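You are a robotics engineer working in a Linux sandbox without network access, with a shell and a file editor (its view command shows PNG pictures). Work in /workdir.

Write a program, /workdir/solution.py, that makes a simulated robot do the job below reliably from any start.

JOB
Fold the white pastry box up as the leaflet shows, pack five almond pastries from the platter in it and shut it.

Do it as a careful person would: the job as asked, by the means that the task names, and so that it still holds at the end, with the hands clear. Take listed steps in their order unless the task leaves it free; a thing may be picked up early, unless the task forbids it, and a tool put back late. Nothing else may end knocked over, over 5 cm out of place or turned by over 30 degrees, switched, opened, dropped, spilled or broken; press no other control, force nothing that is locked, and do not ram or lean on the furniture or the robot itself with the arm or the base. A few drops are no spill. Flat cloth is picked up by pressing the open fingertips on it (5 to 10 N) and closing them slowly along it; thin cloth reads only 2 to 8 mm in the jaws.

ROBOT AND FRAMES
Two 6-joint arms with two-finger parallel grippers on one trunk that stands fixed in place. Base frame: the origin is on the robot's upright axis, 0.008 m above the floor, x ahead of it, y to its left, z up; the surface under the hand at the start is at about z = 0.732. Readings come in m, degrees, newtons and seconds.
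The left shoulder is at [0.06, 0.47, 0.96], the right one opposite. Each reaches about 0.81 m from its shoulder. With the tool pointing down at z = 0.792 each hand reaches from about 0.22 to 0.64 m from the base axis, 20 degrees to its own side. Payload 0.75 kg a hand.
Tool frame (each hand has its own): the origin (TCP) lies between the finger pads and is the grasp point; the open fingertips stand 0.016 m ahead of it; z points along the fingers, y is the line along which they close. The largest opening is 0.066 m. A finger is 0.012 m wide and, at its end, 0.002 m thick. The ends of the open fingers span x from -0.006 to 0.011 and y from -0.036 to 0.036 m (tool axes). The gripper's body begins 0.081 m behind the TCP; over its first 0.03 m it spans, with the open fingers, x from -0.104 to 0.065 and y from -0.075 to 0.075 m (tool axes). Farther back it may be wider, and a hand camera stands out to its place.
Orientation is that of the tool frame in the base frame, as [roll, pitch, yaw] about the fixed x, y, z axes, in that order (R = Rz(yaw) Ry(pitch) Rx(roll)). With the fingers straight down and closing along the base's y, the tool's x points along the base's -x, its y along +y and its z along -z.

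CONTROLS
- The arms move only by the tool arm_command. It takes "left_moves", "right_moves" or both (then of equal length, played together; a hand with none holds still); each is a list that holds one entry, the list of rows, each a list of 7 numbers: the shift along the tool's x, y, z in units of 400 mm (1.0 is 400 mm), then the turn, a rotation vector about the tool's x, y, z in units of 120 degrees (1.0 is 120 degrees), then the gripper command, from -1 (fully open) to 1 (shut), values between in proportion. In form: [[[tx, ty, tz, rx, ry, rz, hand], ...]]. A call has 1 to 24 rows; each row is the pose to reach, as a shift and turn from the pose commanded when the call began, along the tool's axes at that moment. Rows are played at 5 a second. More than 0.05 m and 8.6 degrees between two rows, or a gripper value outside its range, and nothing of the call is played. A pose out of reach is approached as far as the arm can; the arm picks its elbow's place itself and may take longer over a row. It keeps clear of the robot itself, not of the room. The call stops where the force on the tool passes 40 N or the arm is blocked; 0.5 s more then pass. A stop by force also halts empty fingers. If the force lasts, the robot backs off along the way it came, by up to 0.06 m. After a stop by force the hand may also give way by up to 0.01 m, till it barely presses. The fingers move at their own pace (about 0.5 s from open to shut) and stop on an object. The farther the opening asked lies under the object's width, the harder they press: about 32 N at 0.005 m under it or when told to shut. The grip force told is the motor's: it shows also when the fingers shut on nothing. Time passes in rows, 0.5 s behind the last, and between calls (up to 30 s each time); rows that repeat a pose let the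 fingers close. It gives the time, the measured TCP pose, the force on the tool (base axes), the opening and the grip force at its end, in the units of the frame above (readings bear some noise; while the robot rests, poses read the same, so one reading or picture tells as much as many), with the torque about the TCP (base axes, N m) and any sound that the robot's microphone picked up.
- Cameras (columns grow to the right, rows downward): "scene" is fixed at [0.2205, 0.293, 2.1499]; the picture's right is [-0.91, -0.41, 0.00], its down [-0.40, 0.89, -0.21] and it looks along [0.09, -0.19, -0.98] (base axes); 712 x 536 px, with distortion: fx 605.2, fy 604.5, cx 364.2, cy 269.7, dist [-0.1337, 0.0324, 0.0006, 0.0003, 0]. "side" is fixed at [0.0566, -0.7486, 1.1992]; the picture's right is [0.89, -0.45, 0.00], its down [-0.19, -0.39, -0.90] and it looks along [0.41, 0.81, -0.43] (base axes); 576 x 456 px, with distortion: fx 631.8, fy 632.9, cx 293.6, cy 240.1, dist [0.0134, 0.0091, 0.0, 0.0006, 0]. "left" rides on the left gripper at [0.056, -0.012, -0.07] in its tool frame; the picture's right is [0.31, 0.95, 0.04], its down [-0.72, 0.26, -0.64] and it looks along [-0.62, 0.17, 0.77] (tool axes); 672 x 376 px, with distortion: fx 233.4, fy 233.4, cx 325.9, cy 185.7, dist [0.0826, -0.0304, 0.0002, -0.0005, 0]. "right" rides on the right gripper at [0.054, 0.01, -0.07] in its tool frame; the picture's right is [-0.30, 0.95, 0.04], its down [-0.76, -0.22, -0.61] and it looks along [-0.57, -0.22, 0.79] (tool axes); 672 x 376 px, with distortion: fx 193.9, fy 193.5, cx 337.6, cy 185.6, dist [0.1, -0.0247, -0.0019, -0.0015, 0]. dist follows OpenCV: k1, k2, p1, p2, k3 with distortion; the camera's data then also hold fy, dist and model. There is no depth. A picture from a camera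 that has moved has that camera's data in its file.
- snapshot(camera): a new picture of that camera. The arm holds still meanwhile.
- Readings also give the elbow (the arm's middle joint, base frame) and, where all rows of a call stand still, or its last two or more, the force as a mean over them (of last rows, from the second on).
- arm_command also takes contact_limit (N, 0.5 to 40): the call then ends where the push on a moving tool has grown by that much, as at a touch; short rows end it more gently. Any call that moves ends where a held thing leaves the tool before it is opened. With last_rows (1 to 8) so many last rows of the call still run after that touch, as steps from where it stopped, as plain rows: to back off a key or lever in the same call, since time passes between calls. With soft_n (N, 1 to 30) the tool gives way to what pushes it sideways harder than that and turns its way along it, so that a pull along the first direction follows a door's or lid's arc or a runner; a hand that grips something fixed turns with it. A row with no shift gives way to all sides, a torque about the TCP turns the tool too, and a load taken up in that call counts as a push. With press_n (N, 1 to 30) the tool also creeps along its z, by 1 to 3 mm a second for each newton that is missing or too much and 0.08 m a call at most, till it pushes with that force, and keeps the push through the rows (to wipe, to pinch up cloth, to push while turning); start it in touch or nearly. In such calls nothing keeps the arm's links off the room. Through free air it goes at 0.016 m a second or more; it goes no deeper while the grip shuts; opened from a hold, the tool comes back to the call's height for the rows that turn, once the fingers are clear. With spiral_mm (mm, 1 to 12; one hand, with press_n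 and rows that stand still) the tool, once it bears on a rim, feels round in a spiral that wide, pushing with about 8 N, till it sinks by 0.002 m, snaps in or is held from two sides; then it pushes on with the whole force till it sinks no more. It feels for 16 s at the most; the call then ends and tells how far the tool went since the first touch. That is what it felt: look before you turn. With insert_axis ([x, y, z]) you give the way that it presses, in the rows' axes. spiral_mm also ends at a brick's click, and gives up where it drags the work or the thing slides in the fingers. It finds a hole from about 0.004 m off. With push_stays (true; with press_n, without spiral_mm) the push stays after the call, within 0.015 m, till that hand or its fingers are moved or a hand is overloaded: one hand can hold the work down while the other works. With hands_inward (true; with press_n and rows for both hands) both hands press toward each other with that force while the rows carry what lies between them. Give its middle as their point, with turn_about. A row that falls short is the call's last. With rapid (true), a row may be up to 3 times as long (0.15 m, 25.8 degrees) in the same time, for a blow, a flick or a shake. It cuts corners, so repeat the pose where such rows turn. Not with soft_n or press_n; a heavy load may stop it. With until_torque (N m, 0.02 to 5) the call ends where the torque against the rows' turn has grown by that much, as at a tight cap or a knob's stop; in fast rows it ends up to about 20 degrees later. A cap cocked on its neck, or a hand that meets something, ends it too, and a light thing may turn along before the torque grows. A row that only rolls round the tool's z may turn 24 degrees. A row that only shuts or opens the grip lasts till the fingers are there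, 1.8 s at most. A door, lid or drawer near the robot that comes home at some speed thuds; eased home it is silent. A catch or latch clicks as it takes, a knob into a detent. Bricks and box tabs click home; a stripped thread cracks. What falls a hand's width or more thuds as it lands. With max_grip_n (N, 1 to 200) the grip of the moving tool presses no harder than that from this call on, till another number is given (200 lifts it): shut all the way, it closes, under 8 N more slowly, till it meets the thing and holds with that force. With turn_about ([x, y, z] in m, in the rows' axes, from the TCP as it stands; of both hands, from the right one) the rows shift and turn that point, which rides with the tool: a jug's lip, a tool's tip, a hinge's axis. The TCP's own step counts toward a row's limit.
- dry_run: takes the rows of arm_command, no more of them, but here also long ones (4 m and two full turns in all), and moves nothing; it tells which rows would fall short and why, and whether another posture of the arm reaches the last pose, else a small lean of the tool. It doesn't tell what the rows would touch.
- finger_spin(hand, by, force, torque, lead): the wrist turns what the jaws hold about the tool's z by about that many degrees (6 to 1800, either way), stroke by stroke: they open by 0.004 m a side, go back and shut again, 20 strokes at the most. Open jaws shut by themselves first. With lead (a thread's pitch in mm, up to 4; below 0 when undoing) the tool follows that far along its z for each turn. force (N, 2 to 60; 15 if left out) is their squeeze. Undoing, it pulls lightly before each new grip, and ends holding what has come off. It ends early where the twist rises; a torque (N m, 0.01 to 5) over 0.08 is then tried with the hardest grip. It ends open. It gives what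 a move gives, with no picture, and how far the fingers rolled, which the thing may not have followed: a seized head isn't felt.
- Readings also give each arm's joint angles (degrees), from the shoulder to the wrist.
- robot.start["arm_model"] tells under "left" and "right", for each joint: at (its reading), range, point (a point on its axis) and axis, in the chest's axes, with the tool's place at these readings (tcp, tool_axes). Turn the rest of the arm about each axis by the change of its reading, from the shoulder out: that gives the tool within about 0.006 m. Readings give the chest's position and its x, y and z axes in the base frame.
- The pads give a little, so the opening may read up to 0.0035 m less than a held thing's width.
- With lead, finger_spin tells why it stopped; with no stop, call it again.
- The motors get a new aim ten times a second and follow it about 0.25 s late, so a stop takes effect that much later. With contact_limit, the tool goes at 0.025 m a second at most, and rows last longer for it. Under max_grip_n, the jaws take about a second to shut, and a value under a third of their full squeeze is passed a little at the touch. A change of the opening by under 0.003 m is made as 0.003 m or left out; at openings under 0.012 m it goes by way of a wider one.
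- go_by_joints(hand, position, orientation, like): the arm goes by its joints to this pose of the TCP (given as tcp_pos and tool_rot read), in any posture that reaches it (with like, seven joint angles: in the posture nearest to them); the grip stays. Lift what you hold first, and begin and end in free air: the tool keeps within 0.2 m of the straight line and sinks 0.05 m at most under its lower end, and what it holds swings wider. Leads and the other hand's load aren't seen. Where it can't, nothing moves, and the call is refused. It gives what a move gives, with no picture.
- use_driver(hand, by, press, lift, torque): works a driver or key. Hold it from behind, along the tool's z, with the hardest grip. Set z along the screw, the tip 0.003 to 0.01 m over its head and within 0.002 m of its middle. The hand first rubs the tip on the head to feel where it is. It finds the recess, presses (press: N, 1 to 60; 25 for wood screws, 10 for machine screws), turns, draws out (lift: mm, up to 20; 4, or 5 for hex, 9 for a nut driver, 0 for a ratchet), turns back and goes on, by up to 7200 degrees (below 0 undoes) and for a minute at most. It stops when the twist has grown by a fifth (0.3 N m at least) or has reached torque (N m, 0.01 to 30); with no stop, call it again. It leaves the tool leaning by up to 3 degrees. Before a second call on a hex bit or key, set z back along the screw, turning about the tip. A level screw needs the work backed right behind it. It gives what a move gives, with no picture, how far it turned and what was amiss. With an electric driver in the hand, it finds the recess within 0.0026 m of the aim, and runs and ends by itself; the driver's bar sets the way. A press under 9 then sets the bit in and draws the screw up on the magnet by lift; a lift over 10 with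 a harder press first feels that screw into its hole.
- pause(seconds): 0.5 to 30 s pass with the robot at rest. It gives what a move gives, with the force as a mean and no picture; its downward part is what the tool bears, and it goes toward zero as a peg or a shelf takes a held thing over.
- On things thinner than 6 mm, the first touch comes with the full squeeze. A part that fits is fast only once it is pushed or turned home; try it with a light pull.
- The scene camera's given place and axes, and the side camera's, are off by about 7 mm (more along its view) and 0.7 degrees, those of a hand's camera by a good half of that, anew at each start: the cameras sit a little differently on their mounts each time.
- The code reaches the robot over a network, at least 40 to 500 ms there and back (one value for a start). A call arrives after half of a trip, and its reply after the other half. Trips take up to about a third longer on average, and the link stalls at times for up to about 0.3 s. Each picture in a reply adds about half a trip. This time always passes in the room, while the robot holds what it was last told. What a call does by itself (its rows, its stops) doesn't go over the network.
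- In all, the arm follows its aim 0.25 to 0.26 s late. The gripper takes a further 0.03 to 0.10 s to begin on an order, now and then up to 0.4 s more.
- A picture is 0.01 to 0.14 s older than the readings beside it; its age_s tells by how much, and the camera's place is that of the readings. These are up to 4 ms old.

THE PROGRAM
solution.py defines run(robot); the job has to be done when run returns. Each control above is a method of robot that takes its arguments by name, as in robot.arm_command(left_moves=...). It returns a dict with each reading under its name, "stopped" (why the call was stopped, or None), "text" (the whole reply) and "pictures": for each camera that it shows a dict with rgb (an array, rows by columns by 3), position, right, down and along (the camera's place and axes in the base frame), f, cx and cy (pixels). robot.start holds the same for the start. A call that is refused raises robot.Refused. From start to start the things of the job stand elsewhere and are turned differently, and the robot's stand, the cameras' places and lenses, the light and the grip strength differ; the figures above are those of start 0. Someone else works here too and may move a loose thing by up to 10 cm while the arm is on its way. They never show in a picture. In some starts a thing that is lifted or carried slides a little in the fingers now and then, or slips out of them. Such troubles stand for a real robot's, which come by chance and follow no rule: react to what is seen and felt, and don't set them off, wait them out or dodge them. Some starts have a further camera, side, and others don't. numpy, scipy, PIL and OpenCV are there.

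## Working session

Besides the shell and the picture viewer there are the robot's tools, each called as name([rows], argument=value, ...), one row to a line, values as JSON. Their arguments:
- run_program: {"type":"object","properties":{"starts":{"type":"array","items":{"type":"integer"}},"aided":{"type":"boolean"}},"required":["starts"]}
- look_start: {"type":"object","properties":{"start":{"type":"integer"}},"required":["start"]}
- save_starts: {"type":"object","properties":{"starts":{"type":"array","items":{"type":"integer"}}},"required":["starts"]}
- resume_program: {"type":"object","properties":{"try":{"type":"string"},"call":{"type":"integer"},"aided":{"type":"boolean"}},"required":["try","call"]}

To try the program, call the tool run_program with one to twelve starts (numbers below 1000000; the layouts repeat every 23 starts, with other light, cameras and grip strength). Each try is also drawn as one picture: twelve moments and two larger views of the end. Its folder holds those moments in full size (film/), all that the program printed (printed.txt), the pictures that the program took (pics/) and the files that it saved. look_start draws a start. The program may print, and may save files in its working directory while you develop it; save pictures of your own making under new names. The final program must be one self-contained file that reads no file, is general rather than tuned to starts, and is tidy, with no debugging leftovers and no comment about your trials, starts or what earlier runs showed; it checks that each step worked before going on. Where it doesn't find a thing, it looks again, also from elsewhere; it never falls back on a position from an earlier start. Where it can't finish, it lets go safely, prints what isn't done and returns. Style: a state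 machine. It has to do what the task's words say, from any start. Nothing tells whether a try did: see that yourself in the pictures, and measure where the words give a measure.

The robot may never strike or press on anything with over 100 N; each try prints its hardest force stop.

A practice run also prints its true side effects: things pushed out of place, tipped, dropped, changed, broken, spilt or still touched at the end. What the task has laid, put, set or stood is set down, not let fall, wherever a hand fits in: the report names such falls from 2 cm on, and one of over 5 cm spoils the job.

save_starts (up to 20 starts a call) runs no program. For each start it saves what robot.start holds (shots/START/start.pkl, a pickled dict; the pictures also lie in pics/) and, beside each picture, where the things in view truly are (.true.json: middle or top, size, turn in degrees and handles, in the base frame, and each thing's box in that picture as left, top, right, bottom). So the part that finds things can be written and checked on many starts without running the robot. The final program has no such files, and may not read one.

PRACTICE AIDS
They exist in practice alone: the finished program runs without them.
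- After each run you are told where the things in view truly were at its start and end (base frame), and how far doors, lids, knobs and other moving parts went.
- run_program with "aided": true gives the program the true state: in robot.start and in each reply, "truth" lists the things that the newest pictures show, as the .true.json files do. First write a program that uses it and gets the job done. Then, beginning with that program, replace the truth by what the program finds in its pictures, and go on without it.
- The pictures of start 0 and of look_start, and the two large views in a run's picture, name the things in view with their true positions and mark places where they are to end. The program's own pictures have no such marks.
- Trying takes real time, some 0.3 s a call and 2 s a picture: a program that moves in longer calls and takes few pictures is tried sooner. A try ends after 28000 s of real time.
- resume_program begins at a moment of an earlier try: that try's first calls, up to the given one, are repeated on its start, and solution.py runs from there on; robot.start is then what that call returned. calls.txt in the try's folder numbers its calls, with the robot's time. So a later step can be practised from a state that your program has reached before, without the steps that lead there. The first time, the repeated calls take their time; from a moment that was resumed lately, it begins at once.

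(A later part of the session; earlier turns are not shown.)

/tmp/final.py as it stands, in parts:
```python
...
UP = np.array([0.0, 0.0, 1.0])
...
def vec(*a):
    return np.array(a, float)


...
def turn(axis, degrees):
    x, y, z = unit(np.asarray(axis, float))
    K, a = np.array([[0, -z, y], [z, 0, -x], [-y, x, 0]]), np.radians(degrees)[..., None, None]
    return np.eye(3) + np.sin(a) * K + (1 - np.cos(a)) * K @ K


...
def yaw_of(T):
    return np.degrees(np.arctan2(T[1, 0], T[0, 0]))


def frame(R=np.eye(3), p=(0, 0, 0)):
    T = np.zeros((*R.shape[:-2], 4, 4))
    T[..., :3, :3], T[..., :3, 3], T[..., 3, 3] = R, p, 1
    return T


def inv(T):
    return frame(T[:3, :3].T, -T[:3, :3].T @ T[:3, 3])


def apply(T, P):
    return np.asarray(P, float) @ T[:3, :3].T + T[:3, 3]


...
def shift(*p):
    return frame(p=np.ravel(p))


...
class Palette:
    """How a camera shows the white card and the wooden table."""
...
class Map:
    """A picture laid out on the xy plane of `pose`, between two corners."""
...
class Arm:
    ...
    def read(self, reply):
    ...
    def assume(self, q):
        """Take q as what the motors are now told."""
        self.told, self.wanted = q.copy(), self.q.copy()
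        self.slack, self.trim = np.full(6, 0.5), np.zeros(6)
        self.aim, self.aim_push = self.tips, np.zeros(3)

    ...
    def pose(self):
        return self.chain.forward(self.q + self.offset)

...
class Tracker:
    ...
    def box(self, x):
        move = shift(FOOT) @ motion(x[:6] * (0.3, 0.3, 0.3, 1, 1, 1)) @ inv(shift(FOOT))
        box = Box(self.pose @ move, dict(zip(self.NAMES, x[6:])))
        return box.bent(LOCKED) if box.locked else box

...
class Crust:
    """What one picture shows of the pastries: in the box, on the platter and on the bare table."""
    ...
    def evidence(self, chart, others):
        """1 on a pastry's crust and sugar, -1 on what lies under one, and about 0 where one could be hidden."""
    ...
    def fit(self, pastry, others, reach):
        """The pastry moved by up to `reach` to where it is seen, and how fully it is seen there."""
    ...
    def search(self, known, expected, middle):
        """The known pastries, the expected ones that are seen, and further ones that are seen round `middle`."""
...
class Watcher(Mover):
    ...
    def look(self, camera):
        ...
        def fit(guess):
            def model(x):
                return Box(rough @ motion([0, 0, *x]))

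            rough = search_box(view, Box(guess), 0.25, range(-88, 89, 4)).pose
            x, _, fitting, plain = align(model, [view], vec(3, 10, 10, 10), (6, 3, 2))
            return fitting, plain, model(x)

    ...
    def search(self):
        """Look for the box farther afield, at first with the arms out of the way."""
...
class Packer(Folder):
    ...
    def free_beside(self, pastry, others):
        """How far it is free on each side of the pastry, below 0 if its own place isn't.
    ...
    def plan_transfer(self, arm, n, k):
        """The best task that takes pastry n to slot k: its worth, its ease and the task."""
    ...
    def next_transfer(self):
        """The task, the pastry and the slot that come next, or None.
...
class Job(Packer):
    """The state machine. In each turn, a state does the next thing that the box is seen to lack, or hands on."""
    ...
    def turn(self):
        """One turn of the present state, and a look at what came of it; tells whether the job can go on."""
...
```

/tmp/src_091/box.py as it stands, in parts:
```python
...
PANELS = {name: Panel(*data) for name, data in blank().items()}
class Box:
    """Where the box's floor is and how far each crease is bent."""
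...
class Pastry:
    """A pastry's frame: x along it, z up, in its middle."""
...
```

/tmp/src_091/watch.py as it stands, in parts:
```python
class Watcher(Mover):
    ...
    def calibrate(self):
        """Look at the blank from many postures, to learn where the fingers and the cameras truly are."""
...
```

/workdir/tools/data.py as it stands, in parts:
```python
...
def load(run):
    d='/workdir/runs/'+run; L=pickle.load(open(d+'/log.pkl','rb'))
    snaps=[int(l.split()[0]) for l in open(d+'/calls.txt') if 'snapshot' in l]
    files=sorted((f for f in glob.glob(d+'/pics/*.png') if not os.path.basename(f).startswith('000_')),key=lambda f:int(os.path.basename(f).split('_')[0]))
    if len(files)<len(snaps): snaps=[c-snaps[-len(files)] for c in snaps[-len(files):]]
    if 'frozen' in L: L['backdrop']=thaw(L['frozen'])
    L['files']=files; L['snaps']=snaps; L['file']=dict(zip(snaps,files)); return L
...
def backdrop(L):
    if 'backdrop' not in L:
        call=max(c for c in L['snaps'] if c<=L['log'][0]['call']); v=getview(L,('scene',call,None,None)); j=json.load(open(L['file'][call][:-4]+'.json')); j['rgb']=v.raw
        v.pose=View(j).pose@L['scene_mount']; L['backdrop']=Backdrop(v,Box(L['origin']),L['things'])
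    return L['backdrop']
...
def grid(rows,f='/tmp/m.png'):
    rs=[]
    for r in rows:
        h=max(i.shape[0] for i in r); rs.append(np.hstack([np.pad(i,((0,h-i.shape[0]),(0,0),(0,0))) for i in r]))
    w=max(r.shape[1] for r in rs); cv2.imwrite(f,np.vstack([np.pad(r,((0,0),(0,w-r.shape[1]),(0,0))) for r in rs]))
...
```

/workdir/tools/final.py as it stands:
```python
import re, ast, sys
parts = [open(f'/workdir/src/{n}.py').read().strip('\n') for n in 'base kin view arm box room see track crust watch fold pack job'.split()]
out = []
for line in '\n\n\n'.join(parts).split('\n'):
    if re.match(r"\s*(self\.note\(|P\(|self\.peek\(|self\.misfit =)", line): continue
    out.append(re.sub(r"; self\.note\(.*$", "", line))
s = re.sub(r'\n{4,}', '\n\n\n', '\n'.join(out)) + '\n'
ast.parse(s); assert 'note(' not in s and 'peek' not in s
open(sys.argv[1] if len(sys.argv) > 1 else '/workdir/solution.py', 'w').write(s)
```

View /tmp/m.png

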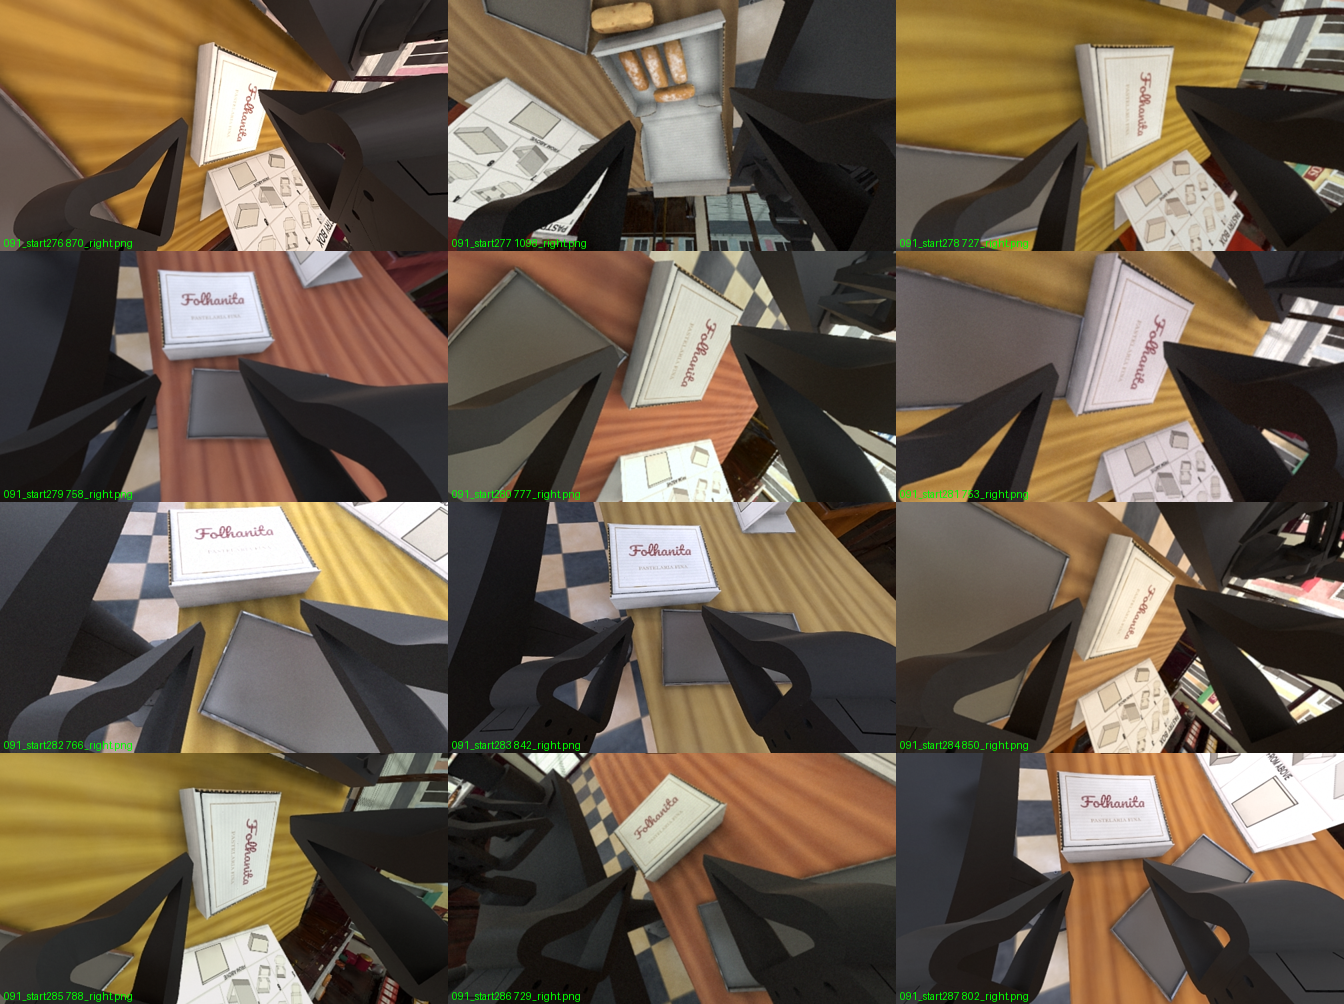

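```bash
cd /workdir && cat src/room.py
```

```text
def block(pose, low, high):
    return inv(pose), np.asarray(low, float), np.asarray(high, float)


def specks(points):
    """Points as balls of no size."""
    return np.pad(points, ((0, 0), (0, 1)))


def clearance(balls, blocks):
    """Least distance between balls (x, y, z, radius) and blocks."""
    least = 1.0
    for undo, low, high in blocks:
        P = apply(undo, balls[:, :3])
        out = np.maximum(low - P, P - high)
        least = min(least, (np.linalg.norm(np.maximum(out, 0), axis=1) + np.minimum(out.max(1), 0) - balls[:, 3]).min())
    return least


def grasp(flip, lean):
    """The tool's pose in the frame of a step: turned over or not, and leaning about the closing line."""
    return (shift(0, 0, -TIP_CORNER * abs(sin(lean))) @ frame(turn((0, 1, 0), lean) @ turn(UP, 180 * flip))
            @ shift(-0.0033, 0, 0))


def spaced(frames, density=1):
    """Frames along the way through the given ones, not far apart and not needlessly close."""
    def apart(A, B):
        return density * max(np.linalg.norm(B[:3, 3] - A[:3, 3]) / 0.04,
                             np.linalg.norm(rotvec(A[:3, :3].T @ B[:3, :3])) / 14)

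    out = [frames[0]]
    for B in frames[1:]:
        A, count = out[-1], int(apart(out[-1], B))
        if apart(A, B) > 0.45 or B is frames[-1]:
            out += [blend(A, B, t) for t in np.arange(1, count + 1) / (count + 1)] + [B]
    return out


class Task:
    """The frames that a hand is to go through, led by one that lies `above` the first (a height or a vector).

    The tool may lean by up to `lean`, or by the angles listed there. The hand keeps off the box if that is `solid`.
    Meanwhile the other hand stands at the end of the task `partner`.
    """

    def __init__(self, arm, frames, gap, lean=0, above=0.06, solid=True, partner=None):
        self.arm, self.gap, self.solid, self.partner = arm, gap, solid, partner
        leans = sorted(range(-lean, lean + 1, 10) if np.isscalar(lean) else lean, key=abs)
        self.grasps = [(abs(lean) / 150, grasp(flip, lean)) for lean in leans for flip in (0, 1)]
        self.frames = [shift(above * UP if np.isscalar(above) else above) @ frames[0], *frames]
        self.samples = spaced(self.frames)

    def as_held(self):
        """The task, with the tool held as it is now."""
        self.grasps = [(0, self.arm.grasp)]
        return self


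class Cramped(Trouble):
    """The box has to stand elsewhere for this step; the arguments tell how to drag it there."""


class Stuck(Trouble):
    """There is no place for the box where this step can be done."""


class Mover(Rig):
    """Brings the hands to their work without touching anything on the way."""

    PARK = vec(-65, -10, 100, 0, 90, 0)
    BODY = [block(np.eye(4), (-0.3, -0.63, 0.775), (0.187, 0.63, 0.836))] + [
        block(shift(0.06, y, 0.83), (-0.1, -0.1, 0), (0.135, 0.1, 0.06)) for y in (-0.47, 0.47)]
    TRUNK = block(np.eye(4), (-0.3, -0.1, 0), (0.1, 0.1, 0.8))

    def __init__(self, robot):
        super().__init__(robot)
        self.box, self.backdrop, self.table, self.things, self.drags = None, None, 0.74, [], 0
        self.seen, self.random = dict.fromkeys(PANELS, 0.0), np.random.default_rng(0)

    def other(self, arm):
        return self.right if arm is self.left else self.left

    def guesses(self):
        """The box as it is expected, as it was last seen, and as the fold in hand may have left it."""
        resting = frame(tool_axes(UP, self.box.pose[:3, 1]), (*self.box.pose[:2, 3], self.table + HALF))
        boxes = [self.box if self.box.tipped and self.right.gap < 0.015 else Box(resting, self.box.angles)]
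        others = [self.seen]
        if self.box.angles["back"] > 80:
            others += [AJAR]
        elif self.seen["rim"] > 20 > self.seen["back"]:
            others += [SPRUNG, LOCKED]
        for angles in others:
            if all(max(abs(box.angles[name] - angles[name]) for name in angles) > 20 for box in boxes):
                boxes.append(boxes[0].bent(angles))
        return boxes

    def doubts(self):
        """Blocks where the box's panels may be, other than expected."""
        return [block for box in self.guesses()[1:] for block in box.blocks()]

    def ease(self, arm, postures, gap, blocks, fingers=False, beside=None):
        """How comfortable a run of postures is: 1 with ample room, below 0 if it can't be done.

        The fingers count against the blocks and the table only if `fingers` is set; `beside` is the other arm.
        """
        postures = np.array(postures)
        if np.abs(np.diff(postures, axis=0)).max(initial=0) > 70:
            return -9.0
        margin = min(arm.margin(q) for q in postures) / 10
        if margin < 0:
            return margin - 2
        balls = arm.balls(postures, gap)
        body, balls = balls[:, 0 if fingers else 6:].reshape(-1, 4), balls.reshape(-1, 4)
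        room = min(clearance(balls, self.BODY + self.things), (body[:, 2] - body[:, 3]).min() - self.table + 0.01,
                   clearance(body, blocks) + 0.01)
        if clearance(balls, self.BODY) < 0.045:
            room = min(room, clearance(arm.balls(postures - arm.offset, gap).reshape(-1, 4), self.BODY) - 0.004)
        if beside is not None:
            apart = np.linalg.norm(balls[:, None, :3] - beside[:, :3], axis=2) - balls[:, 3:] - beside[:, 3]
            room = min(room, apart.min() + 0.005)
        return min(1.0, margin, room / 0.015)

    def choose(self, task, move=np.eye(4), beside=None, least=-99.0):
        """The best way to hold the tool through a task, the box being moved by `move`: (worth, ease, grasp)."""
        arm, best = task.arm, (-99.0, -99.0, None)
        blocks = Box(move @ self.box.pose, self.box.angles).blocks() if task.solid else []
        if task.partner and beside is None:
            other, G = task.partner.arm, self.choose(task.partner, move)[2]
            if G is None:
                return best
            beside = other.balls(other.angles(move @ task.partner.frames[-1] @ G), task.partner.gap)
        for cost, G in task.grasps:
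            if best[0] > 1 - cost:
                break
            postures = list(itertools.takewhile(lambda q: q is not None and arm.margin(q) / 10 > least,
                                                (arm.angles(move @ F @ G) for F in task.samples)))
            if len(postures) == len(task.samples) and not arm.is_barred(postures):
                ease = self.ease(arm, postures, task.gap, blocks, beside=beside)
                worth = ease - cost - abs(postures[0][5] - arm.q[5]) / 4000
                best = max(best, (worth, ease, G), key=lambda option: option[0])
        return best

    def aside(self, arm):
        other = self.other(arm)
        return other.balls(other.q, other.gap)

    def travel(self, arm, goal):
        """Go to these joint angles, by a detour if the straight way is not free."""
        beside, gap = self.aside(arm), max(arm.gap, arm.aim_gap)
        ends, blocks = np.vstack(arm.balls([arm.q, goal], gap)), []
        if self.box:
            blocks = self.box.blocks() + [block for block in self.doubts() if clearance(ends, [block]) > 0.005]

        def raised(q, up, back):
            T = arm.chain.forward(q + arm.offset)
            inward = unit((arm.chain.shoulder - T[:3, 3]) * (1, 1, 0))
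            return arm.angles(shift(up * UP + back * inward) @ T)

        def ease(stops):
            if any(q is None for q in stops):
                return -9.0
            way = [q for a, b in zip(stops, stops[1:]) for q in np.linspace(a, b, int(np.abs(b - a).max() / 1.5) + 3)]
            return self.ease(arm, way or stops, gap, blocks, True, beside)

        enough, ways = min(0.9, ease([arm.q]), ease([goal])) - 0.05, []
        for rise in [None] + [(up, back) for up in (0.05, 0.11, 0.18) for back in (0, 0.06)]:
            middle = [raised(q, *rise) for q in (arm.q, goal)] if rise else []
            for stops in [middle[:1], middle[1:], middle][:1 + len(middle)]:
                ways.append((ease([arm.q, *stops, goal]), stops))
                if ways[-1][0] >= enough:
                    break
            if ways[-1][0] >= enough:
                break
        worth, stops = max(ways, key=lambda way: way[0])
        if worth < min(0, enough):
            raise Trouble(f"the {arm.name} arm has no free way")
        for q in stops + [goal]:
            self.jump(arm, q)

    def park(self, *arms):
        for arm in arms:
            if np.abs(arm.q - self.PARK).max() > 8:
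                self.travel(arm, self.PARK)

    def best_place(self, tasks, moving, place, low, high):
        """Search the poses `place(*x)` for one near x = 0 where these tasks are easy.

        `moving(poses)` is the task that takes the box along. Gives the ease, and the poses that lead there.
        """
        here, rim = self.box.pose, apply(inv(self.box.pose), self.box.rim())
        low_points = [apply(inv(here), F[:3, 3]) for task in tasks for F in task.samples if F[2, 3] < self.table + 0.05]
        feet = np.vstack([0.9 * PANELS["floor"].outline, *low_points])

        def spare(pose):
            return clearance(specks(apply(pose, rim)), self.BODY + self.things)

        def fits(pose):
            return self.backdrop.bears(apply(pose, feet)[:, :2]).all() and spare(pose) >= max(enough, 0)

        def way_to(pose):
            ends = [(*T[:2, 3], yaw_of(T)) for T in (here, pose)]
            stops = [*itertools.product(*zip(*ends)), *self.random.normal(np.mean(ends, 0), (0.04, 0.04, 15), (12, 3))]
            detours = [[frame(turn(UP, yaw - yaw_of(T)) @ T[:3, :3], (x, y, T[2, 3])) for T in (here, pose)]
                       for x, y, yaw in stops]
            for way in [[pose]] + [[*detour, pose] for detour in detours]:
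                free = all(spare(F) > enough - 0.002 for F in spaced([here, *way], 3))
                if free and self.choose(moving(way), least=0)[1] > tight:
                    return way

        enough, tight = min(0.01, spare(here) - 0.001), np.clip(self.choose(moving([]))[1] - 0.05, -0.6, 0)
        best = (-9.0, -9.0, [], 0 * vec(*low))
        for count, scale, unless in ((500, None, 1), (2000, None, -1), (80, 0.15, 1), (60, 0.07, 1), (40, 0.03, 1)):
            xs = self.random.uniform(low, high, (count * (best[0] < unless), len(low)))
            if scale:
                xs = best[3] + self.random.normal(0, scale, xs.shape) * (vec(*high) - low)
            for x in sorted(np.clip(xs, low, high), key=np.linalg.norm):
                cost, ease, pose = np.linalg.norm(x) / 400, 0.8, place(*x)
                if ease - cost < best[0] or not fits(pose):
                    continue
                least = max(-0.7, best[0] + cost)
                for task in tasks:
                    if ease > least:
                        ease = min(ease, self.choose(task, pose @ inv(here), least=least)[1])
                worth = ease - cost - 2 * max(0, 0.3 - ease)
                way = ease > least and worth > best[0] and way_to(pose)
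                if way:
                    best = worth, ease, way, x
        return best[1:3]

    def handles(self):
        """How the left hand might move the box: pinching a side wall or pressing on the floor while that is empty."""
        box = self.box
        for name in box.standing_sides:
            along = apply(inv(box.crease(name)) @ box.pose, (0, 0.045 if box.angles["back"] < 15 else -0.04, 0))[0]
            yield box.bent({name: 90}).astride(name, 0.032, along), name
        for u in (0, -0.05, 0.05) if box.angles["back"] < 30 else ():
            yield straddle(box.pose, (0.02, HALF), 0, 0.06, u), None

    def make_room(self, *tasks):
        """Make sure that the box stands where the hands can do these tasks."""
        def place(x, y, yaw):
            return shift(x / 1000, y / 1000, 0) @ self.box.pose @ frame(turn(UP, yaw / 4))

        def moving(poses):
            frames = [pose @ inv(self.box.pose) @ hold for pose in (self.box.pose, *poses)]
            return Task(self.left, frames, *((0.03, 20, 0.05) if side else (0.06, 30, 0.07)), False)

        now, options = min(self.choose(task)[1] for task in tasks), []
        for hold, side in self.handles() if now < (0.3 if self.drags < 2 else -0.1) else ():
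            if self.choose(moving([]))[1] > 0.05 and all(worth < 0.45 for worth, _ in options):
                least, most = 4 * bool(side and not self.box.reversed) * (vec(-25, 42) - yaw_of(self.box.pose))
                ease, way = self.best_place(tasks, moving, place, (-130, -280, least), (130, 200, most))
                if ease > max(-0.1, now + 0.4 * (now > -0.05)):
                    options.append((ease + 0.15 * bool(side), Cramped(moving(way), side, way[-1])))
        if options:
            raise max(options, key=lambda option: option[0])[1]
        if now < -0.1:
            raise Stuck("there is no room for the hands")

    def approach(self, task, alone=True):
        """Bring the hand to the first frame of the task, held so that it can go through all of them."""
        arm, other = task.arm, self.other(task.arm)
        if alone:
            self.make_room(task)
        berth = self.aside(arm) + (0, 0, 0, 0.04)
        if not (task.partner or self.engaged(other)) and self.choose(task, beside=berth)[0] < self.choose(task)[0]:
            self.park(other)
        _, ease, G = self.choose(task, beside=self.aside(arm))
        if ease < -0.3:
            raise Trouble(f"the {arm.name} hand has no room")
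        self.travel(arm, arm.angles(shift(0.004 * UP) @ task.frames[0] @ G))
        arm.grasp = G
        arm.aim = arm.tips
        return Path(arm).to(task.frames[0], task.gap).to().to()

    def withdraw(self, arm, gap=None, by=0.06):
        """Let go, take the load off and draw the fingers back."""
        back = unit(UP - arm.pose[:3, 2])
        path = Path(arm).to(gap=gap, push=0, rows=2).to()
        self.play(path.to(shift(0.008 * back) @ arm.aim, rows=2).to(shift(by * back) @ arm.aim, step=0.02))

    def engaged(self, arm):
        """Whether the fingers are at the box or down at the table."""
        fingers = arm.balls(arm.q, arm.gap)[:6]
        return arm.pose[2, 3] < self.table + 0.045 or bool(self.box) and clearance(fingers, self.box.blocks()) < 0.008

    def let_go(self, *arms):
        """Open the hands a little and draw them back from whatever they are at."""
        for arm in arms:
            tipped = arm is self.right and bool(self.box) and self.box.tipped
            for by in (0.07, 0.04, 0.02):
                if self.engaged(arm):
                    gap = np.clip(arm.gap + 0.016, 0.05 * tipped, OPEN)
                    with contextlib.suppress(Trouble):
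                        self.play(Path(arm).to(arm.tips, gap, push=0, rows=3), max_grip_n=FULL_GRIP)
                        self.withdraw(arm, by=by)
```

```bash
cd /workdir && cat src/crust.py; ls runs/091_start277/pics | grep png | sort -n | tail -42 | tr '\n' ' '; cat tools/lib.py | cut -c1-250; ls shots | tr '\n' ' '
```

```text
class Crust:
    """What one picture shows of the pastries: in the box, on the platter and on the bare table."""

    def __init__(self, view, box, platter):
        self.view, self.platter, self.grain = view, platter, Grain(view, box.pose[2, 3])
        self.faces, self.level = box.drawing(view.pose[:3, 3]), box.pose[2, 3] + 0.002 + Pastry.HEIGHT / 2
        charts = [Map(view, pose, 0.012 - half, half - 0.012, 0.003)
                  for pose, half in (platter, (box.pose, vec(0.1, 0.08)))]
        hues = [np.r_[0, self.hue(chart)[chart.bright > 0.22]] for chart in charts]
        self.tints = [np.clip(np.percentile(hue, 25), -0.5, 0.6) for hue in hues]
        self.full = np.clip(max(np.percentile(hue, 97) for hue in hues), 0.9, 1.6)

    @staticmethod
    def hue(chart):
        return chart.tan / np.clip(chart.bright, 0.55, 1)

    def evidence(self, chart, others):
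        """1 on a pastry's crust and sugar, -1 on what lies under one, and about 0 where one could be hidden."""
        labels, on_table = chart.draw(self.faces), self.view.backdrop.bears(chart.points[..., :2])
        foreign = self.grain.foreign(chart.rgb) * on_table
        on_platter = beyond(*np.moveaxis(chart.onto(self.platter[0]), -1, 0), self.platter[1]) < 0
        covered = ndimage.binary_erosion((labels > 0) | on_platter, iterations=int(0.007 / chart.cell), border_value=1)
        tint, size = np.where(on_platter, *self.tints), int(0.024 / chart.cell)
        tan = ramp((self.hue(chart) - tint) / (self.full - tint), 0.2, 0.5)
        crust = np.maximum(tan * covered, ndimage.grey_opening(tan * foreign, size // 3 | 1))
        light = ndimage.uniform_filter(crust * chart.bright, size) / (ndimage.uniform_filter(crust, size) + 0.01)
        found = np.maximum(crust, ndimage.grey_closing(crust, size) * ramp(chart.bright - light, -0.12, 0))
        evidence = found - (1 - found) * (labels < 2) * ramp(chart.bright, 0.15, 0.3)
        return np.where(self.cover(chart, *others), np.float32(-0.1), evidence)

    def cover(self, chart, *pastries):
        image = np.zeros(chart.tan.shape, np.float32)
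        for pastry in pastries:
            corners = np.round(16 * chart.cells(pastry.skin())).astype(np.int32)
            cv2.fillConvexPoly(image, cv2.convexHull(corners), 1, shift=4)
        return image

    def fit(self, pastry, others, reach):
        """The pastry moved by up to `reach` to where it is seen, and how fully it is seen there."""
        pose = frame(tool_axes(UP, pastry.pose[:3, 1]), (*pastry.pose[:2, 3], self.level))
        chart = Map(self.view, pose, (-0.085, -0.055), (0.085, 0.055), 0.001)
        evidence, options = self.evidence(chart, others), []
        for yaw in range(-9, 10):
            turned = pose @ frame(turn(UP, yaw))
            stencil = cv2.blur(self.cover(chart, Pastry(turned)), (13, 5))
            score, move = chart.match(evidence, stencil, reach)
            options.append((Pastry(move @ turned), (score - abs(yaw)) / stencil.sum()))
        return max(options, key=lambda option: option[1])

    def refit(self, pastries, others=()):
        """These pastries, each where it is seen if it is, and whether it is."""
        pastries, seen = list(pastries), [False] * len(pastries)
        for reach, k in itertools.product((0.01, 0.005), range(len(pastries))):
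            pastry, share = self.fit(pastries[k], [*others, *pastries[:k], *pastries[k + 1:]], reach)
            seen[k] = share > 0.45
            pastries[k] = pastry if seen[k] else pastries[k]
        return pastries, seen

    def search(self, known, expected, middle):
        """The known pastries, the expected ones that are seen, and further ones that are seen round `middle`."""
        pastries, doubtful = known + list(itertools.compress(*self.refit(expected, known))), []
        chart = Map(self.view, shift(*middle[:2], self.level), (-0.27, -0.33), (0.27, 0.33), 0.0025)
        steep = np.linalg.norm(chart.points - self.view.pose[:3, 3], axis=-1) < 1.35 * chart.eye[2]
        while len(pastries) < PASTRIES and len(doubtful) < 3:
            evidence = steep * self.evidence(chart, pastries + doubtful)
            score, pose = chart.find(evidence, contrast(Pastry.HALF, 0.008, 1, 0.007, 0.5), 0.07, range(0, 180, 5))
            if score < 0.75:
                break
            pastry, share = self.fit(Pastry(pose), pastries, 0.004)
            (pastries if share > 0.6 else doubtful).append(pastry)
        return pastries[:PASTRIES]
957_scene.png 961_right.png 964_right.png 970_scene.png 971_left.png 972_right.png 978_scene.png 982_right.png 985_right.png 991_scene.png 992_left.png 993_right.png 999_scene.png 1003_right.png 1006_right.png 1012_scene.png 1013_left.png 1014_right.png 1020_scene.png 1024_right.png 1027_right.png 1033_scene.png 1034_left.png 1035_right.png 1041_scene.png 1045_right.png 1048_right.png 1054_scene.png 1055_left.png 1056_right.png 1062_scene.png 1066_right.png 1069_right.png 1075_scene.png 1076_left.png 1077_right.png 1083_scene.png 1087_right.png 1090_right.png 1096_scene.png 1097_left.png 1098_right.png import pickle,sys,os
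for f in ['base','kin','view','arm','box','room','see','track','crust','watch','fold','pack','job']: exec(open(f'/workdir/src/{f}.py').read())
np.set_printoptions(precision=4, suppress=True, linewidth=160)
def start(i): return pickle.load(open(f'/workdir/shots/{i}/start.pkl','rb'))
def chains(s): return {h:Chain(s['arm_model'][h],frame(np.array(s['chest axes']).T,s['chest position'])) for h in HANDS}
def readT(o,h): return frame(Rotation.from_euler('xyz', o[h + '_tool_rot'], degrees=True).as_matrix(), o[h + '_tcp_pos']) @ shift(0, 0, TIP)
def readq(o,h): return np.array(o[h+'_joint angles'])[Chain.USED]
import json,glob
def truth(i):
    T={}
    for f in sorted(glob.glob(f'/workdir/shots/{i}/pics/*.true.json')):
        d=json.load(open(f)); d=d if isinstance(d,list) else d['things']
        for t in d: T[(t['name'],tuple(t.get('centre',t.get('top',[0]))))]=t
    return list(T.values())
BOXES=pickle.load(open('/workdir/tools/boxes.pkl','rb'))
0 1 10 11 12 13 14 15 16 17 18 19 2 20 21 22 3 4 42 43 5 6 65 66 7 8 88 89 9 
```

```bash
cd /workdir && python3 - <<'E'
import cv2,numpy as np
d='/workdir/runs/091_start277/pics/'
a=cv2.imread(d+'1083_scene.png'); a=cv2.resize(a[130:318,170:506],None,fx=2,fy=2)
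ims=[a]+[cv2.imread(d+f+'.png') for f in ('1087_right','1090_right','1098_right')]
cv2.imwrite('/tmp/m.png',np.vstack([np.hstack(ims[k:k+2]) for k in (0,2)]))
E
cat > exp/calib.py <<'E'
def main(x): x.calibrate()
E
tools/mx.sh exp/calib.py; grep -n "def look" -A22 src/watch.py | head -60; grep -n "class Grain" -A32 src/*.py | cut -d- -f3- | head -60
```

```text
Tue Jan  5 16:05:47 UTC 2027
14:    def look(self, camera):
15-        view = View(self.robot.snapshot(camera=camera)["pictures"][camera])
16-        if camera in HANDS:
17-            arm = self.arms[HANDS.index(camera)]
18-            view.posture = arm.chain.inverse(view.pose @ inv(arm.told_mount), arm.q)
19-            view.pose = arm.chain.forward(view.posture + arm.offset) @ arm.mount
20-        else:
21-            view.pose = view.pose @ self.scene_mount
22-        view.palette, view.backdrop = self.palettes.get(camera), self.backdrop
23-        if view.palette is None:
24-            if self.box and view.inside(view.pixels(self.box.rim())).mean() > 0.2:
25-                chart = around(view, self.box, 0.08, 0.005)
26-            else:
27-                chart = Map(view, shift(0, 0, self.table), (0.25, -0.35), (0.62, 0.55), 0.005)
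28-            view.palette = Palette(chart.rgb)
29-        return view
30-
31-    def sighting(self, arm, target, heading, slope, distance, roll, lift=0.3):
32-        """Joint angles that show the target in the part of the hand's picture that the fingers leave free."""
33-        sight = tool_axes(arm.mount[:3, 2] - lift * arm.mount[:3, 1], vec(0, 1, 0))
34-        R = turn(UP, heading) @ turn((0, 1, 0), slope - 90) @ DOWN @ turn(UP, roll)
35-        return arm.angles(frame(R, target - distance * R[:, 2]) @ inv(frame(sight, arm.mount[:3, 3])))
36-
--
179:    def lookout(self, arm):
180-        """Bring the hand to where its camera sees the box from the side and leaves the scene camera's view free."""
181-        points, lens, eye = self.box.rim()[::5], self.lenses[arm.name], self.lenses["scene"].pose[:3, 3]
182-        middle, beside, blocks = points.mean(0), self.aside(arm), self.box.blocks() + self.doubts()
183-        facing = yaw_of(self.box.pose) + 180 * self.box.reversed + (-15 if arm is self.left else 75)
184-
185-        def worth(q):
186-            if arm.margin(q) < 10 or q[2] > 142 or arm.is_barred([q]):
187-                return -9.0
188-            lens.pose, balls = arm.chain.forward(q + arm.offset) @ arm.mount, arm.balls(q, arm.gap)
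189-            shown = sample(self.windows[arm.name], lens.pixels(points)) * ~hidden(points, lens.pose[:3, 3], beside)
190-            best = middle - 0.3 * vec(cos(45) * cos(facing), cos(45) * sin(facing), -sin(45))
191-            return (1.5 * shown.mean() - hidden(points, eye, balls + (0, 0, 0, 0.01)).mean()
192-                    - 1.5 * np.linalg.norm(lens.pose[:3, 3] - best) - np.abs(q - arm.q).max() / 3000)
193-
194-        options = [self.sighting(arm, middle, facing + swing, *rest) for swing, *rest in itertools.product(
195-            range(-45, 46, 15), (38, 48, 58), (0.3, 0.37), (-160, -50, -20, 0, 20, 50, 160), (0.15, 0.45))]
196-        for q in sorted(options, key=worth, reverse=True):
197-            if self.ease(arm, [q], arm.gap, blocks, True, beside) == 1:
198-                if worth(q) > worth(arm.q) + 0.08:
199-                    self.travel(arm, q)
200-                return
201-
src/view.py:139:class Grain:
    """The spread of the bare table's colours in one picture."""

    def __init__(self, view, table):
        chart = Map(view, shift(0, 0, table), (0.25, -0.45), (0.68, 0.35), 0.005)
        bare = np.vstack([view.palette.wood, chart.rgb[(chart.wood > 0.9) & chart.plain]])
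        self.middle, self.weights = np.median(bare, axis=0), np.eye(3) / 0.07 ** 2
        for _ in range(4):
            offsets = self.offsets(bare[self.foreign(bare) < 0.3])
            self.weights = np.linalg.inv(offsets.T @ offsets / (1 + len(offsets)) + 1e-4 * np.eye(3))

    def offsets(self, rgb):
        offsets = np.log((rgb + 10) / (self.middle + 10))
        return offsets - np.minimum(offsets.mean(-1, keepdims=True), 0)

    def foreign(self, rgb):
        """0 on the table in light or shade, and 1 on colours unlike it."""
        offsets = self.offsets(rgb)
        return ramp(np.sqrt((offsets @ self.weights * offsets).sum(-1)), 2.5, 6)
```

View /tmp/m.png

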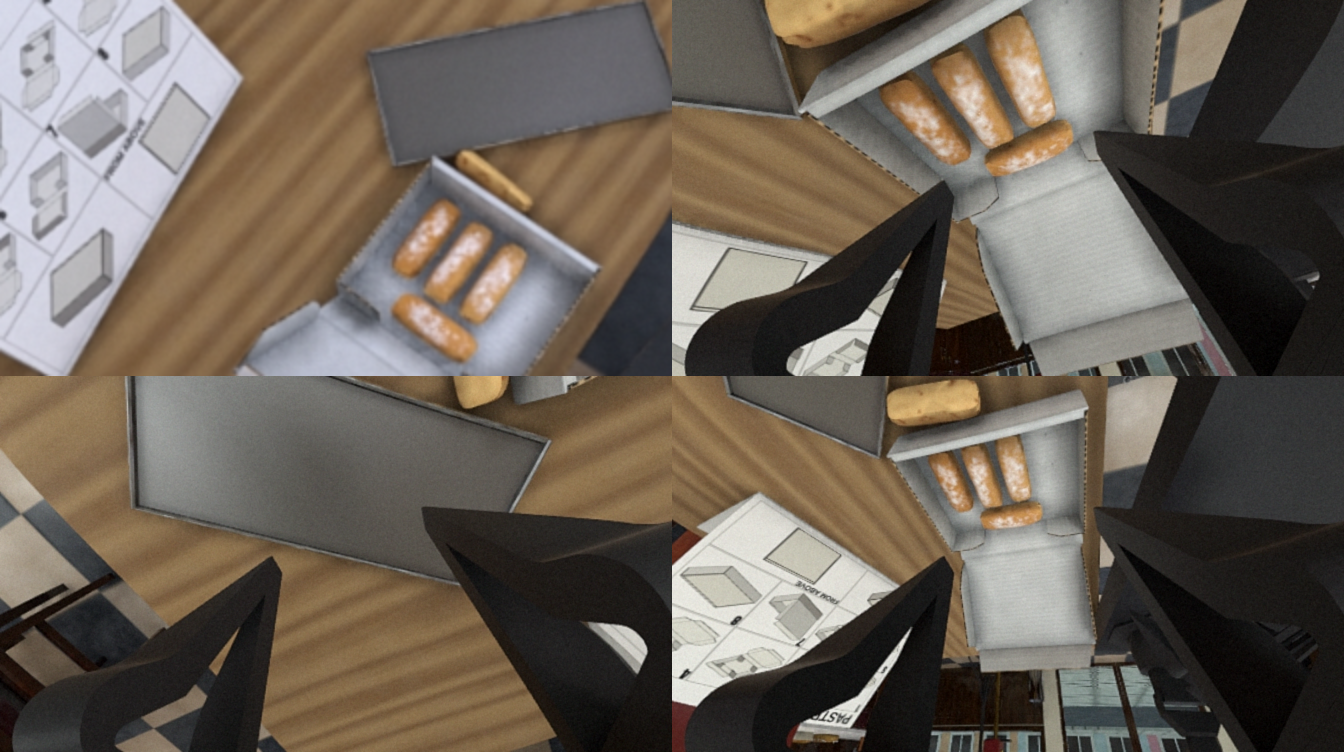

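run_program(starts=[277], aided=true)

```text
start 277: the program ran to its end; ended at 118 s after 83 calls; force stops 0; side effects: none; picture: runs/092_start277/film.png
truly, at the start (base frame, m): white pastry box middle [0.389, 0.234, 0.751], turned 9.0 degrees; almond pastry middle [0.504, -0.157, 0.766], turned 141.0 degrees; white pastry box inside top [0.389, 0.235, 0.752], turned 9.0 degrees; almond pastry middle [0.466, -0.205, 0.766], turned -28.0 degrees; almond pastry middle [0.434, -0.263, 0.766], turned -18.0 degrees; almond pastry middle [0.56, -0.036, 0.766], turned 153.0 degrees; almond pastry middle [0.527, -0.095, 0.766], turned 141.0 degrees; platter middle [0.493, -0.161, 0.755], turned -34.0 degrees; white pastry box inner wall middle [0.416, 0.064, 0.751], turned to -0.0 degrees (shut 90.0, open 0.0); white pastry box wall top middle [0.412, 0.091, 0.751], turned to -0.0 degrees (shut 90.0, open 0.0); white pastry box left front ear middle [0.273, 0.096, 0.751], turned to -0.0 degrees (shut 90.0, open 0.0); white pastry box left side middle [0.255, 0.212, 0.751], turned to 0.0 degrees (shut 90.0, open 0.0); white pastry box front wall middle [0.407, 0.119, 0.751], turned to -0.0 degrees (shut 90.0, open 0.0); white pastry box right front ear middle [0.542, 0.139, 0.751], turned to -0.0 degrees (shut 90.0, open 0.0); white pastry box left back ear middle [0.237, 0.327, 0.751], turned to 0.0 degrees (shut 90.0, open 0.0); white pastry box back wall middle [0.371, 0.348, 0.751], turned to -0.0 degrees (shut 90.0, open 0.0)
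truly, at the end (base frame, m): white pastry box middle [0.389, 0.234, 0.751], turned 9.0 degrees; almond pastry middle [0.504, -0.157, 0.766], turned 141.0 degrees; white pastry box inside top [0.389, 0.235, 0.752], turned 9.0 degrees; almond pastry middle [0.466, -0.205, 0.766], turned -28.0 degrees; almond pastry middle [0.434, -0.263, 0.766], turned -18.0 degrees; almond pastry middle [0.56, -0.036, 0.766], turned 153.0 degrees; almond pastry middle [0.527, -0.095, 0.766], turned 141.0 degrees; white pastry box lid flap middle [0.337, 0.563, 0.751], turned to 0.0 degrees (shut 90.0, open 0.0); white pastry box left lid wing middle [0.229, 0.442, 0.751], turned to 0.0 degrees (shut 90.0, open 0.0)
truly, parts that move: white pastry box inner wall turns from 90 (shut) to 0 (open) degrees: -0 at the start, -0 to -0 on the way, -0 at the end; white pastry box wall top turns from 90 (shut) to 0 (open) degrees: -0 at the start, -0 to -0 on the way, -0 at the end; white pastry box left front ear turns from 90 (shut) to 0 (open) degrees: -0 at the start, -0 to -0 on the way, -0 at the end; white pastry box left side turns from 90 (shut) to 0 (open) degrees: 0 at the start, 0 to 0 on the way, 0 at the end; white pastry box front wall turns from 90 (shut) to 0 (open) degrees: -0 at the start, -0 to -0 on the way, -0 at the end; white pastry box right front ear turns from 90 (shut) to 0 (open) degrees: -0 at the start, -0 to -0 on the way, -0 at the end; white pastry box left back ear turns from 90 (shut) to 0 (open) degrees: 0 at the start, 0 to 0 on the way, 0 at the end; white pastry box back wall turns from 90 (shut) to 0 (open) degrees: -0 at the start, -0 to -0 on the way, -0 at the end
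```

```bash
cd /workdir && python3 tools/final.py; cat > /tmp/p277.py <<'E'
exec(open('/workdir/tools/data.py').read())
exec(open('/workdir/exp/model.py').read())
L=load('092_start277'); D='/workdir/runs/091_start277/pics/'
def pic(n):
    j=json.load(open(D+n+'.json')); j['rgb']=cv2.imread(D+n+'.png')[...,::-1].copy(); return j
class R:
    Refused=Exception
    start=start(1)|dict(pictures={c:pic('000_'+c) for c in ('scene','left','right')})
    def snapshot(s,camera): return dict(pictures={camera:pic(s.n)})
r=R(); x=Job(r)
for k in ('origin','table','things','leaflet','platter','scene_mount'): setattr(x,k,L[k])
x.windows={h:cv2.resize(w.astype(np.float32),(672,376)) for h,w in L['windows'].items()}
for a,c in zip(x.arms,L['arms']): a.offset,a.mount,a.told_mount=c; a.q=x.PARK.copy(); a.assume(a.q)
for k,c in L['palettes'].items(): x.palettes[k]=Palette.__new__(Palette); x.palettes[k].wood,x.palettes[k].card=c
x.backdrop=L['backdrop']; x.backdrop.things=x.things; J=inv(L['bias'])
T=J@frame(turn(UP,7),(.369,.087,.751)); T[2,3]=L['origin'][2,3]
x.box=Box(T,{n:90 for n in PANELS if n!='floor'}|dict(back=41,lid=8,flap=55))
def view(n): r.n=n; x.right.q=vec(50,20,90,0,70,0); return x.look(n.split('_')[1])
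TR=[Pastry(J@frame(turn(UP,a),(u,v,.765))) for u,v,a in ((.363,.147,7),(.429,-.025,1),(.44,.075,97),(.393,.071,97),(.348,.063,97))]
def show(ps): return [(apply(inv(x.box.pose),p.pose[:3,3])[:2]*1000).round().tolist()+[round(yaw_of(inv(x.box.pose)@p.pose))] for p in ps]
E
cat > /tmp/q.py <<'E'
exec(open('/tmp/p277.py').read())
print('true',show(TR)); ims=[]
for n in ('1083_scene','1087_right','1090_right','1098_right'):
    v=view(n); c=Crust(v,x.box,x.platter); mid=(x.box.pose[:3,3]+x.platter[0][:3,3])/2
    print(n,(apply(inv(x.box.pose),v.pose[:3,3])*1000).round(),show(c.search([],[],mid)),'share',round(c.fit(TR[1],TR[:1]+TR[2:],.005)[1],2),show([c.fit(TR[1],TR[:1]+TR[2:],.005)[0]]),c.tints,c.full)
    ch=Map(v,x.box.pose@shift(0,-.08,.015),(-.14,-.14),(.14,.14),.001); e=c.evidence(ch,[])
    ims.append([np.clip(ch.rgb,0,255).astype(np.uint8)[::-1,:,::-1],np.dstack([np.clip(127+127*e,0,255).astype(np.uint8)]*3)[::-1]])
grid(list(zip(*ims)))
x.pastries=TR; x.right.q=x.PARK.copy(); x.things.pop(); t=x.next_transfer(); print(t and (t[0].arm.name,t[0].gap,t[1:]), [x.plan_transfer(a,1,4)[:2] for a in x.arms], x.free_beside(TR[1],TR[:1]+TR[2:]))
E
python3 /tmp/q.py; grep -n "class Pastry" -A40 src/box.py
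```

```text
true [[1.0, 60.0, 0], [46.0, -118.0, -6], [69.0, -21.0, 90], [22.0, -19.0, 90], [-24.0, -21.0, 90]]
1083_scene [-133.  305. 1044.] [[-24.0, -20.0, 91], [22.0, -18.0, 91], [1.0, 60.0, -2], [68.0, -19.0, 90]] share 0.24 [[47.0, -116.0, -5]] [np.float32(0.17494626), np.float32(0.047614336)] 1.6
1087_right [ -17. -141.  204.] [[-25.0, -18.0, 91], [21.0, -18.0, 90], [68.0, -29.0, 89]] share -0.02 [[43.0, -123.0, -15]] [np.float32(0.30558592), np.float32(0.03355521)] 1.6
1090_right [  71. -259.  252.] [] share 0.08 [[45.0, -118.0, -4]] [np.float32(0.09544955), np.float32(0.0)] 0.9
1098_right [ -66. -206.  319.] [[-24.0, -15.0, 90], [21.0, -16.0, 90], [68.0, -21.0, 89], [0.0, 53.0, -6]] share 0.56 [[46.0, -118.0, -7]] [np.float32(0.3297639), np.float32(0.037398413)] 1.6
('right', np.float64(0.044500000000000005), (1, 4)) [(np.float64(0.7537125849069186), 1.0), (np.float64(0.9202066274020445), 1.0)] [0.0409 0.0039]
144:class Pastry:
145-    """A pastry's frame: x along it, z up, in its middle."""
146-
147-    LENGTH, WIDTH, HEIGHT = 0.099, 0.0345, 0.0235
148-    HALF = vec(LENGTH, WIDTH, HEIGHT) / 2
149-    WAYS = np.array([unit(way) for way in itertools.product((-1, -0.1, 0.1, 1), repeat=3)])
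150-
151-    def __init__(self, pose):
152-        self.pose = pose
153-
154-    def skin(self):
155-        """Points on the rounded corners."""
156-        return apply(self.pose, np.sign(self.WAYS) * (self.HALF - 0.009) + 0.009 * self.WAYS)
157-
158-    def hold(self, tilt, raised=(0, 0)):
159-        """Fingers across the pastry, their tips close over the ground, which may be `raised` on either side of it."""
160-        room = min(self.HEIGHT / 2 + self.WIDTH / 2 * sin(tilt) * vec(-1, 1) - raised)
161-        depth = np.interp(room, (0.003, 0.012), (0.0025, 0.008)) / cos(tilt)
162-        return self.pose @ frame(turn((1, 0, 0), tilt) @ DOWN) @ shift(0, 0, depth)
163-
164-    def rolled(self, angle):
165-        """The pastry rolled about its length and raised so that it rests on its edge."""
166-        rise = (self.WIDTH * abs(sin(angle)) - self.HEIGHT * (1 - cos(angle))) / 2
167-        return Pastry(self.pose @ frame(turn((1, 0, 0), angle), (0, 0, rise)))
168-
169-    def lies_at(self, other):
170-        D = inv(other.pose) @ self.pose
171-        return abs(D[0, 3]) < 0.016 and abs(D[1, 3]) < 0.013 and abs(D[1, 0]) < sin(14)
```

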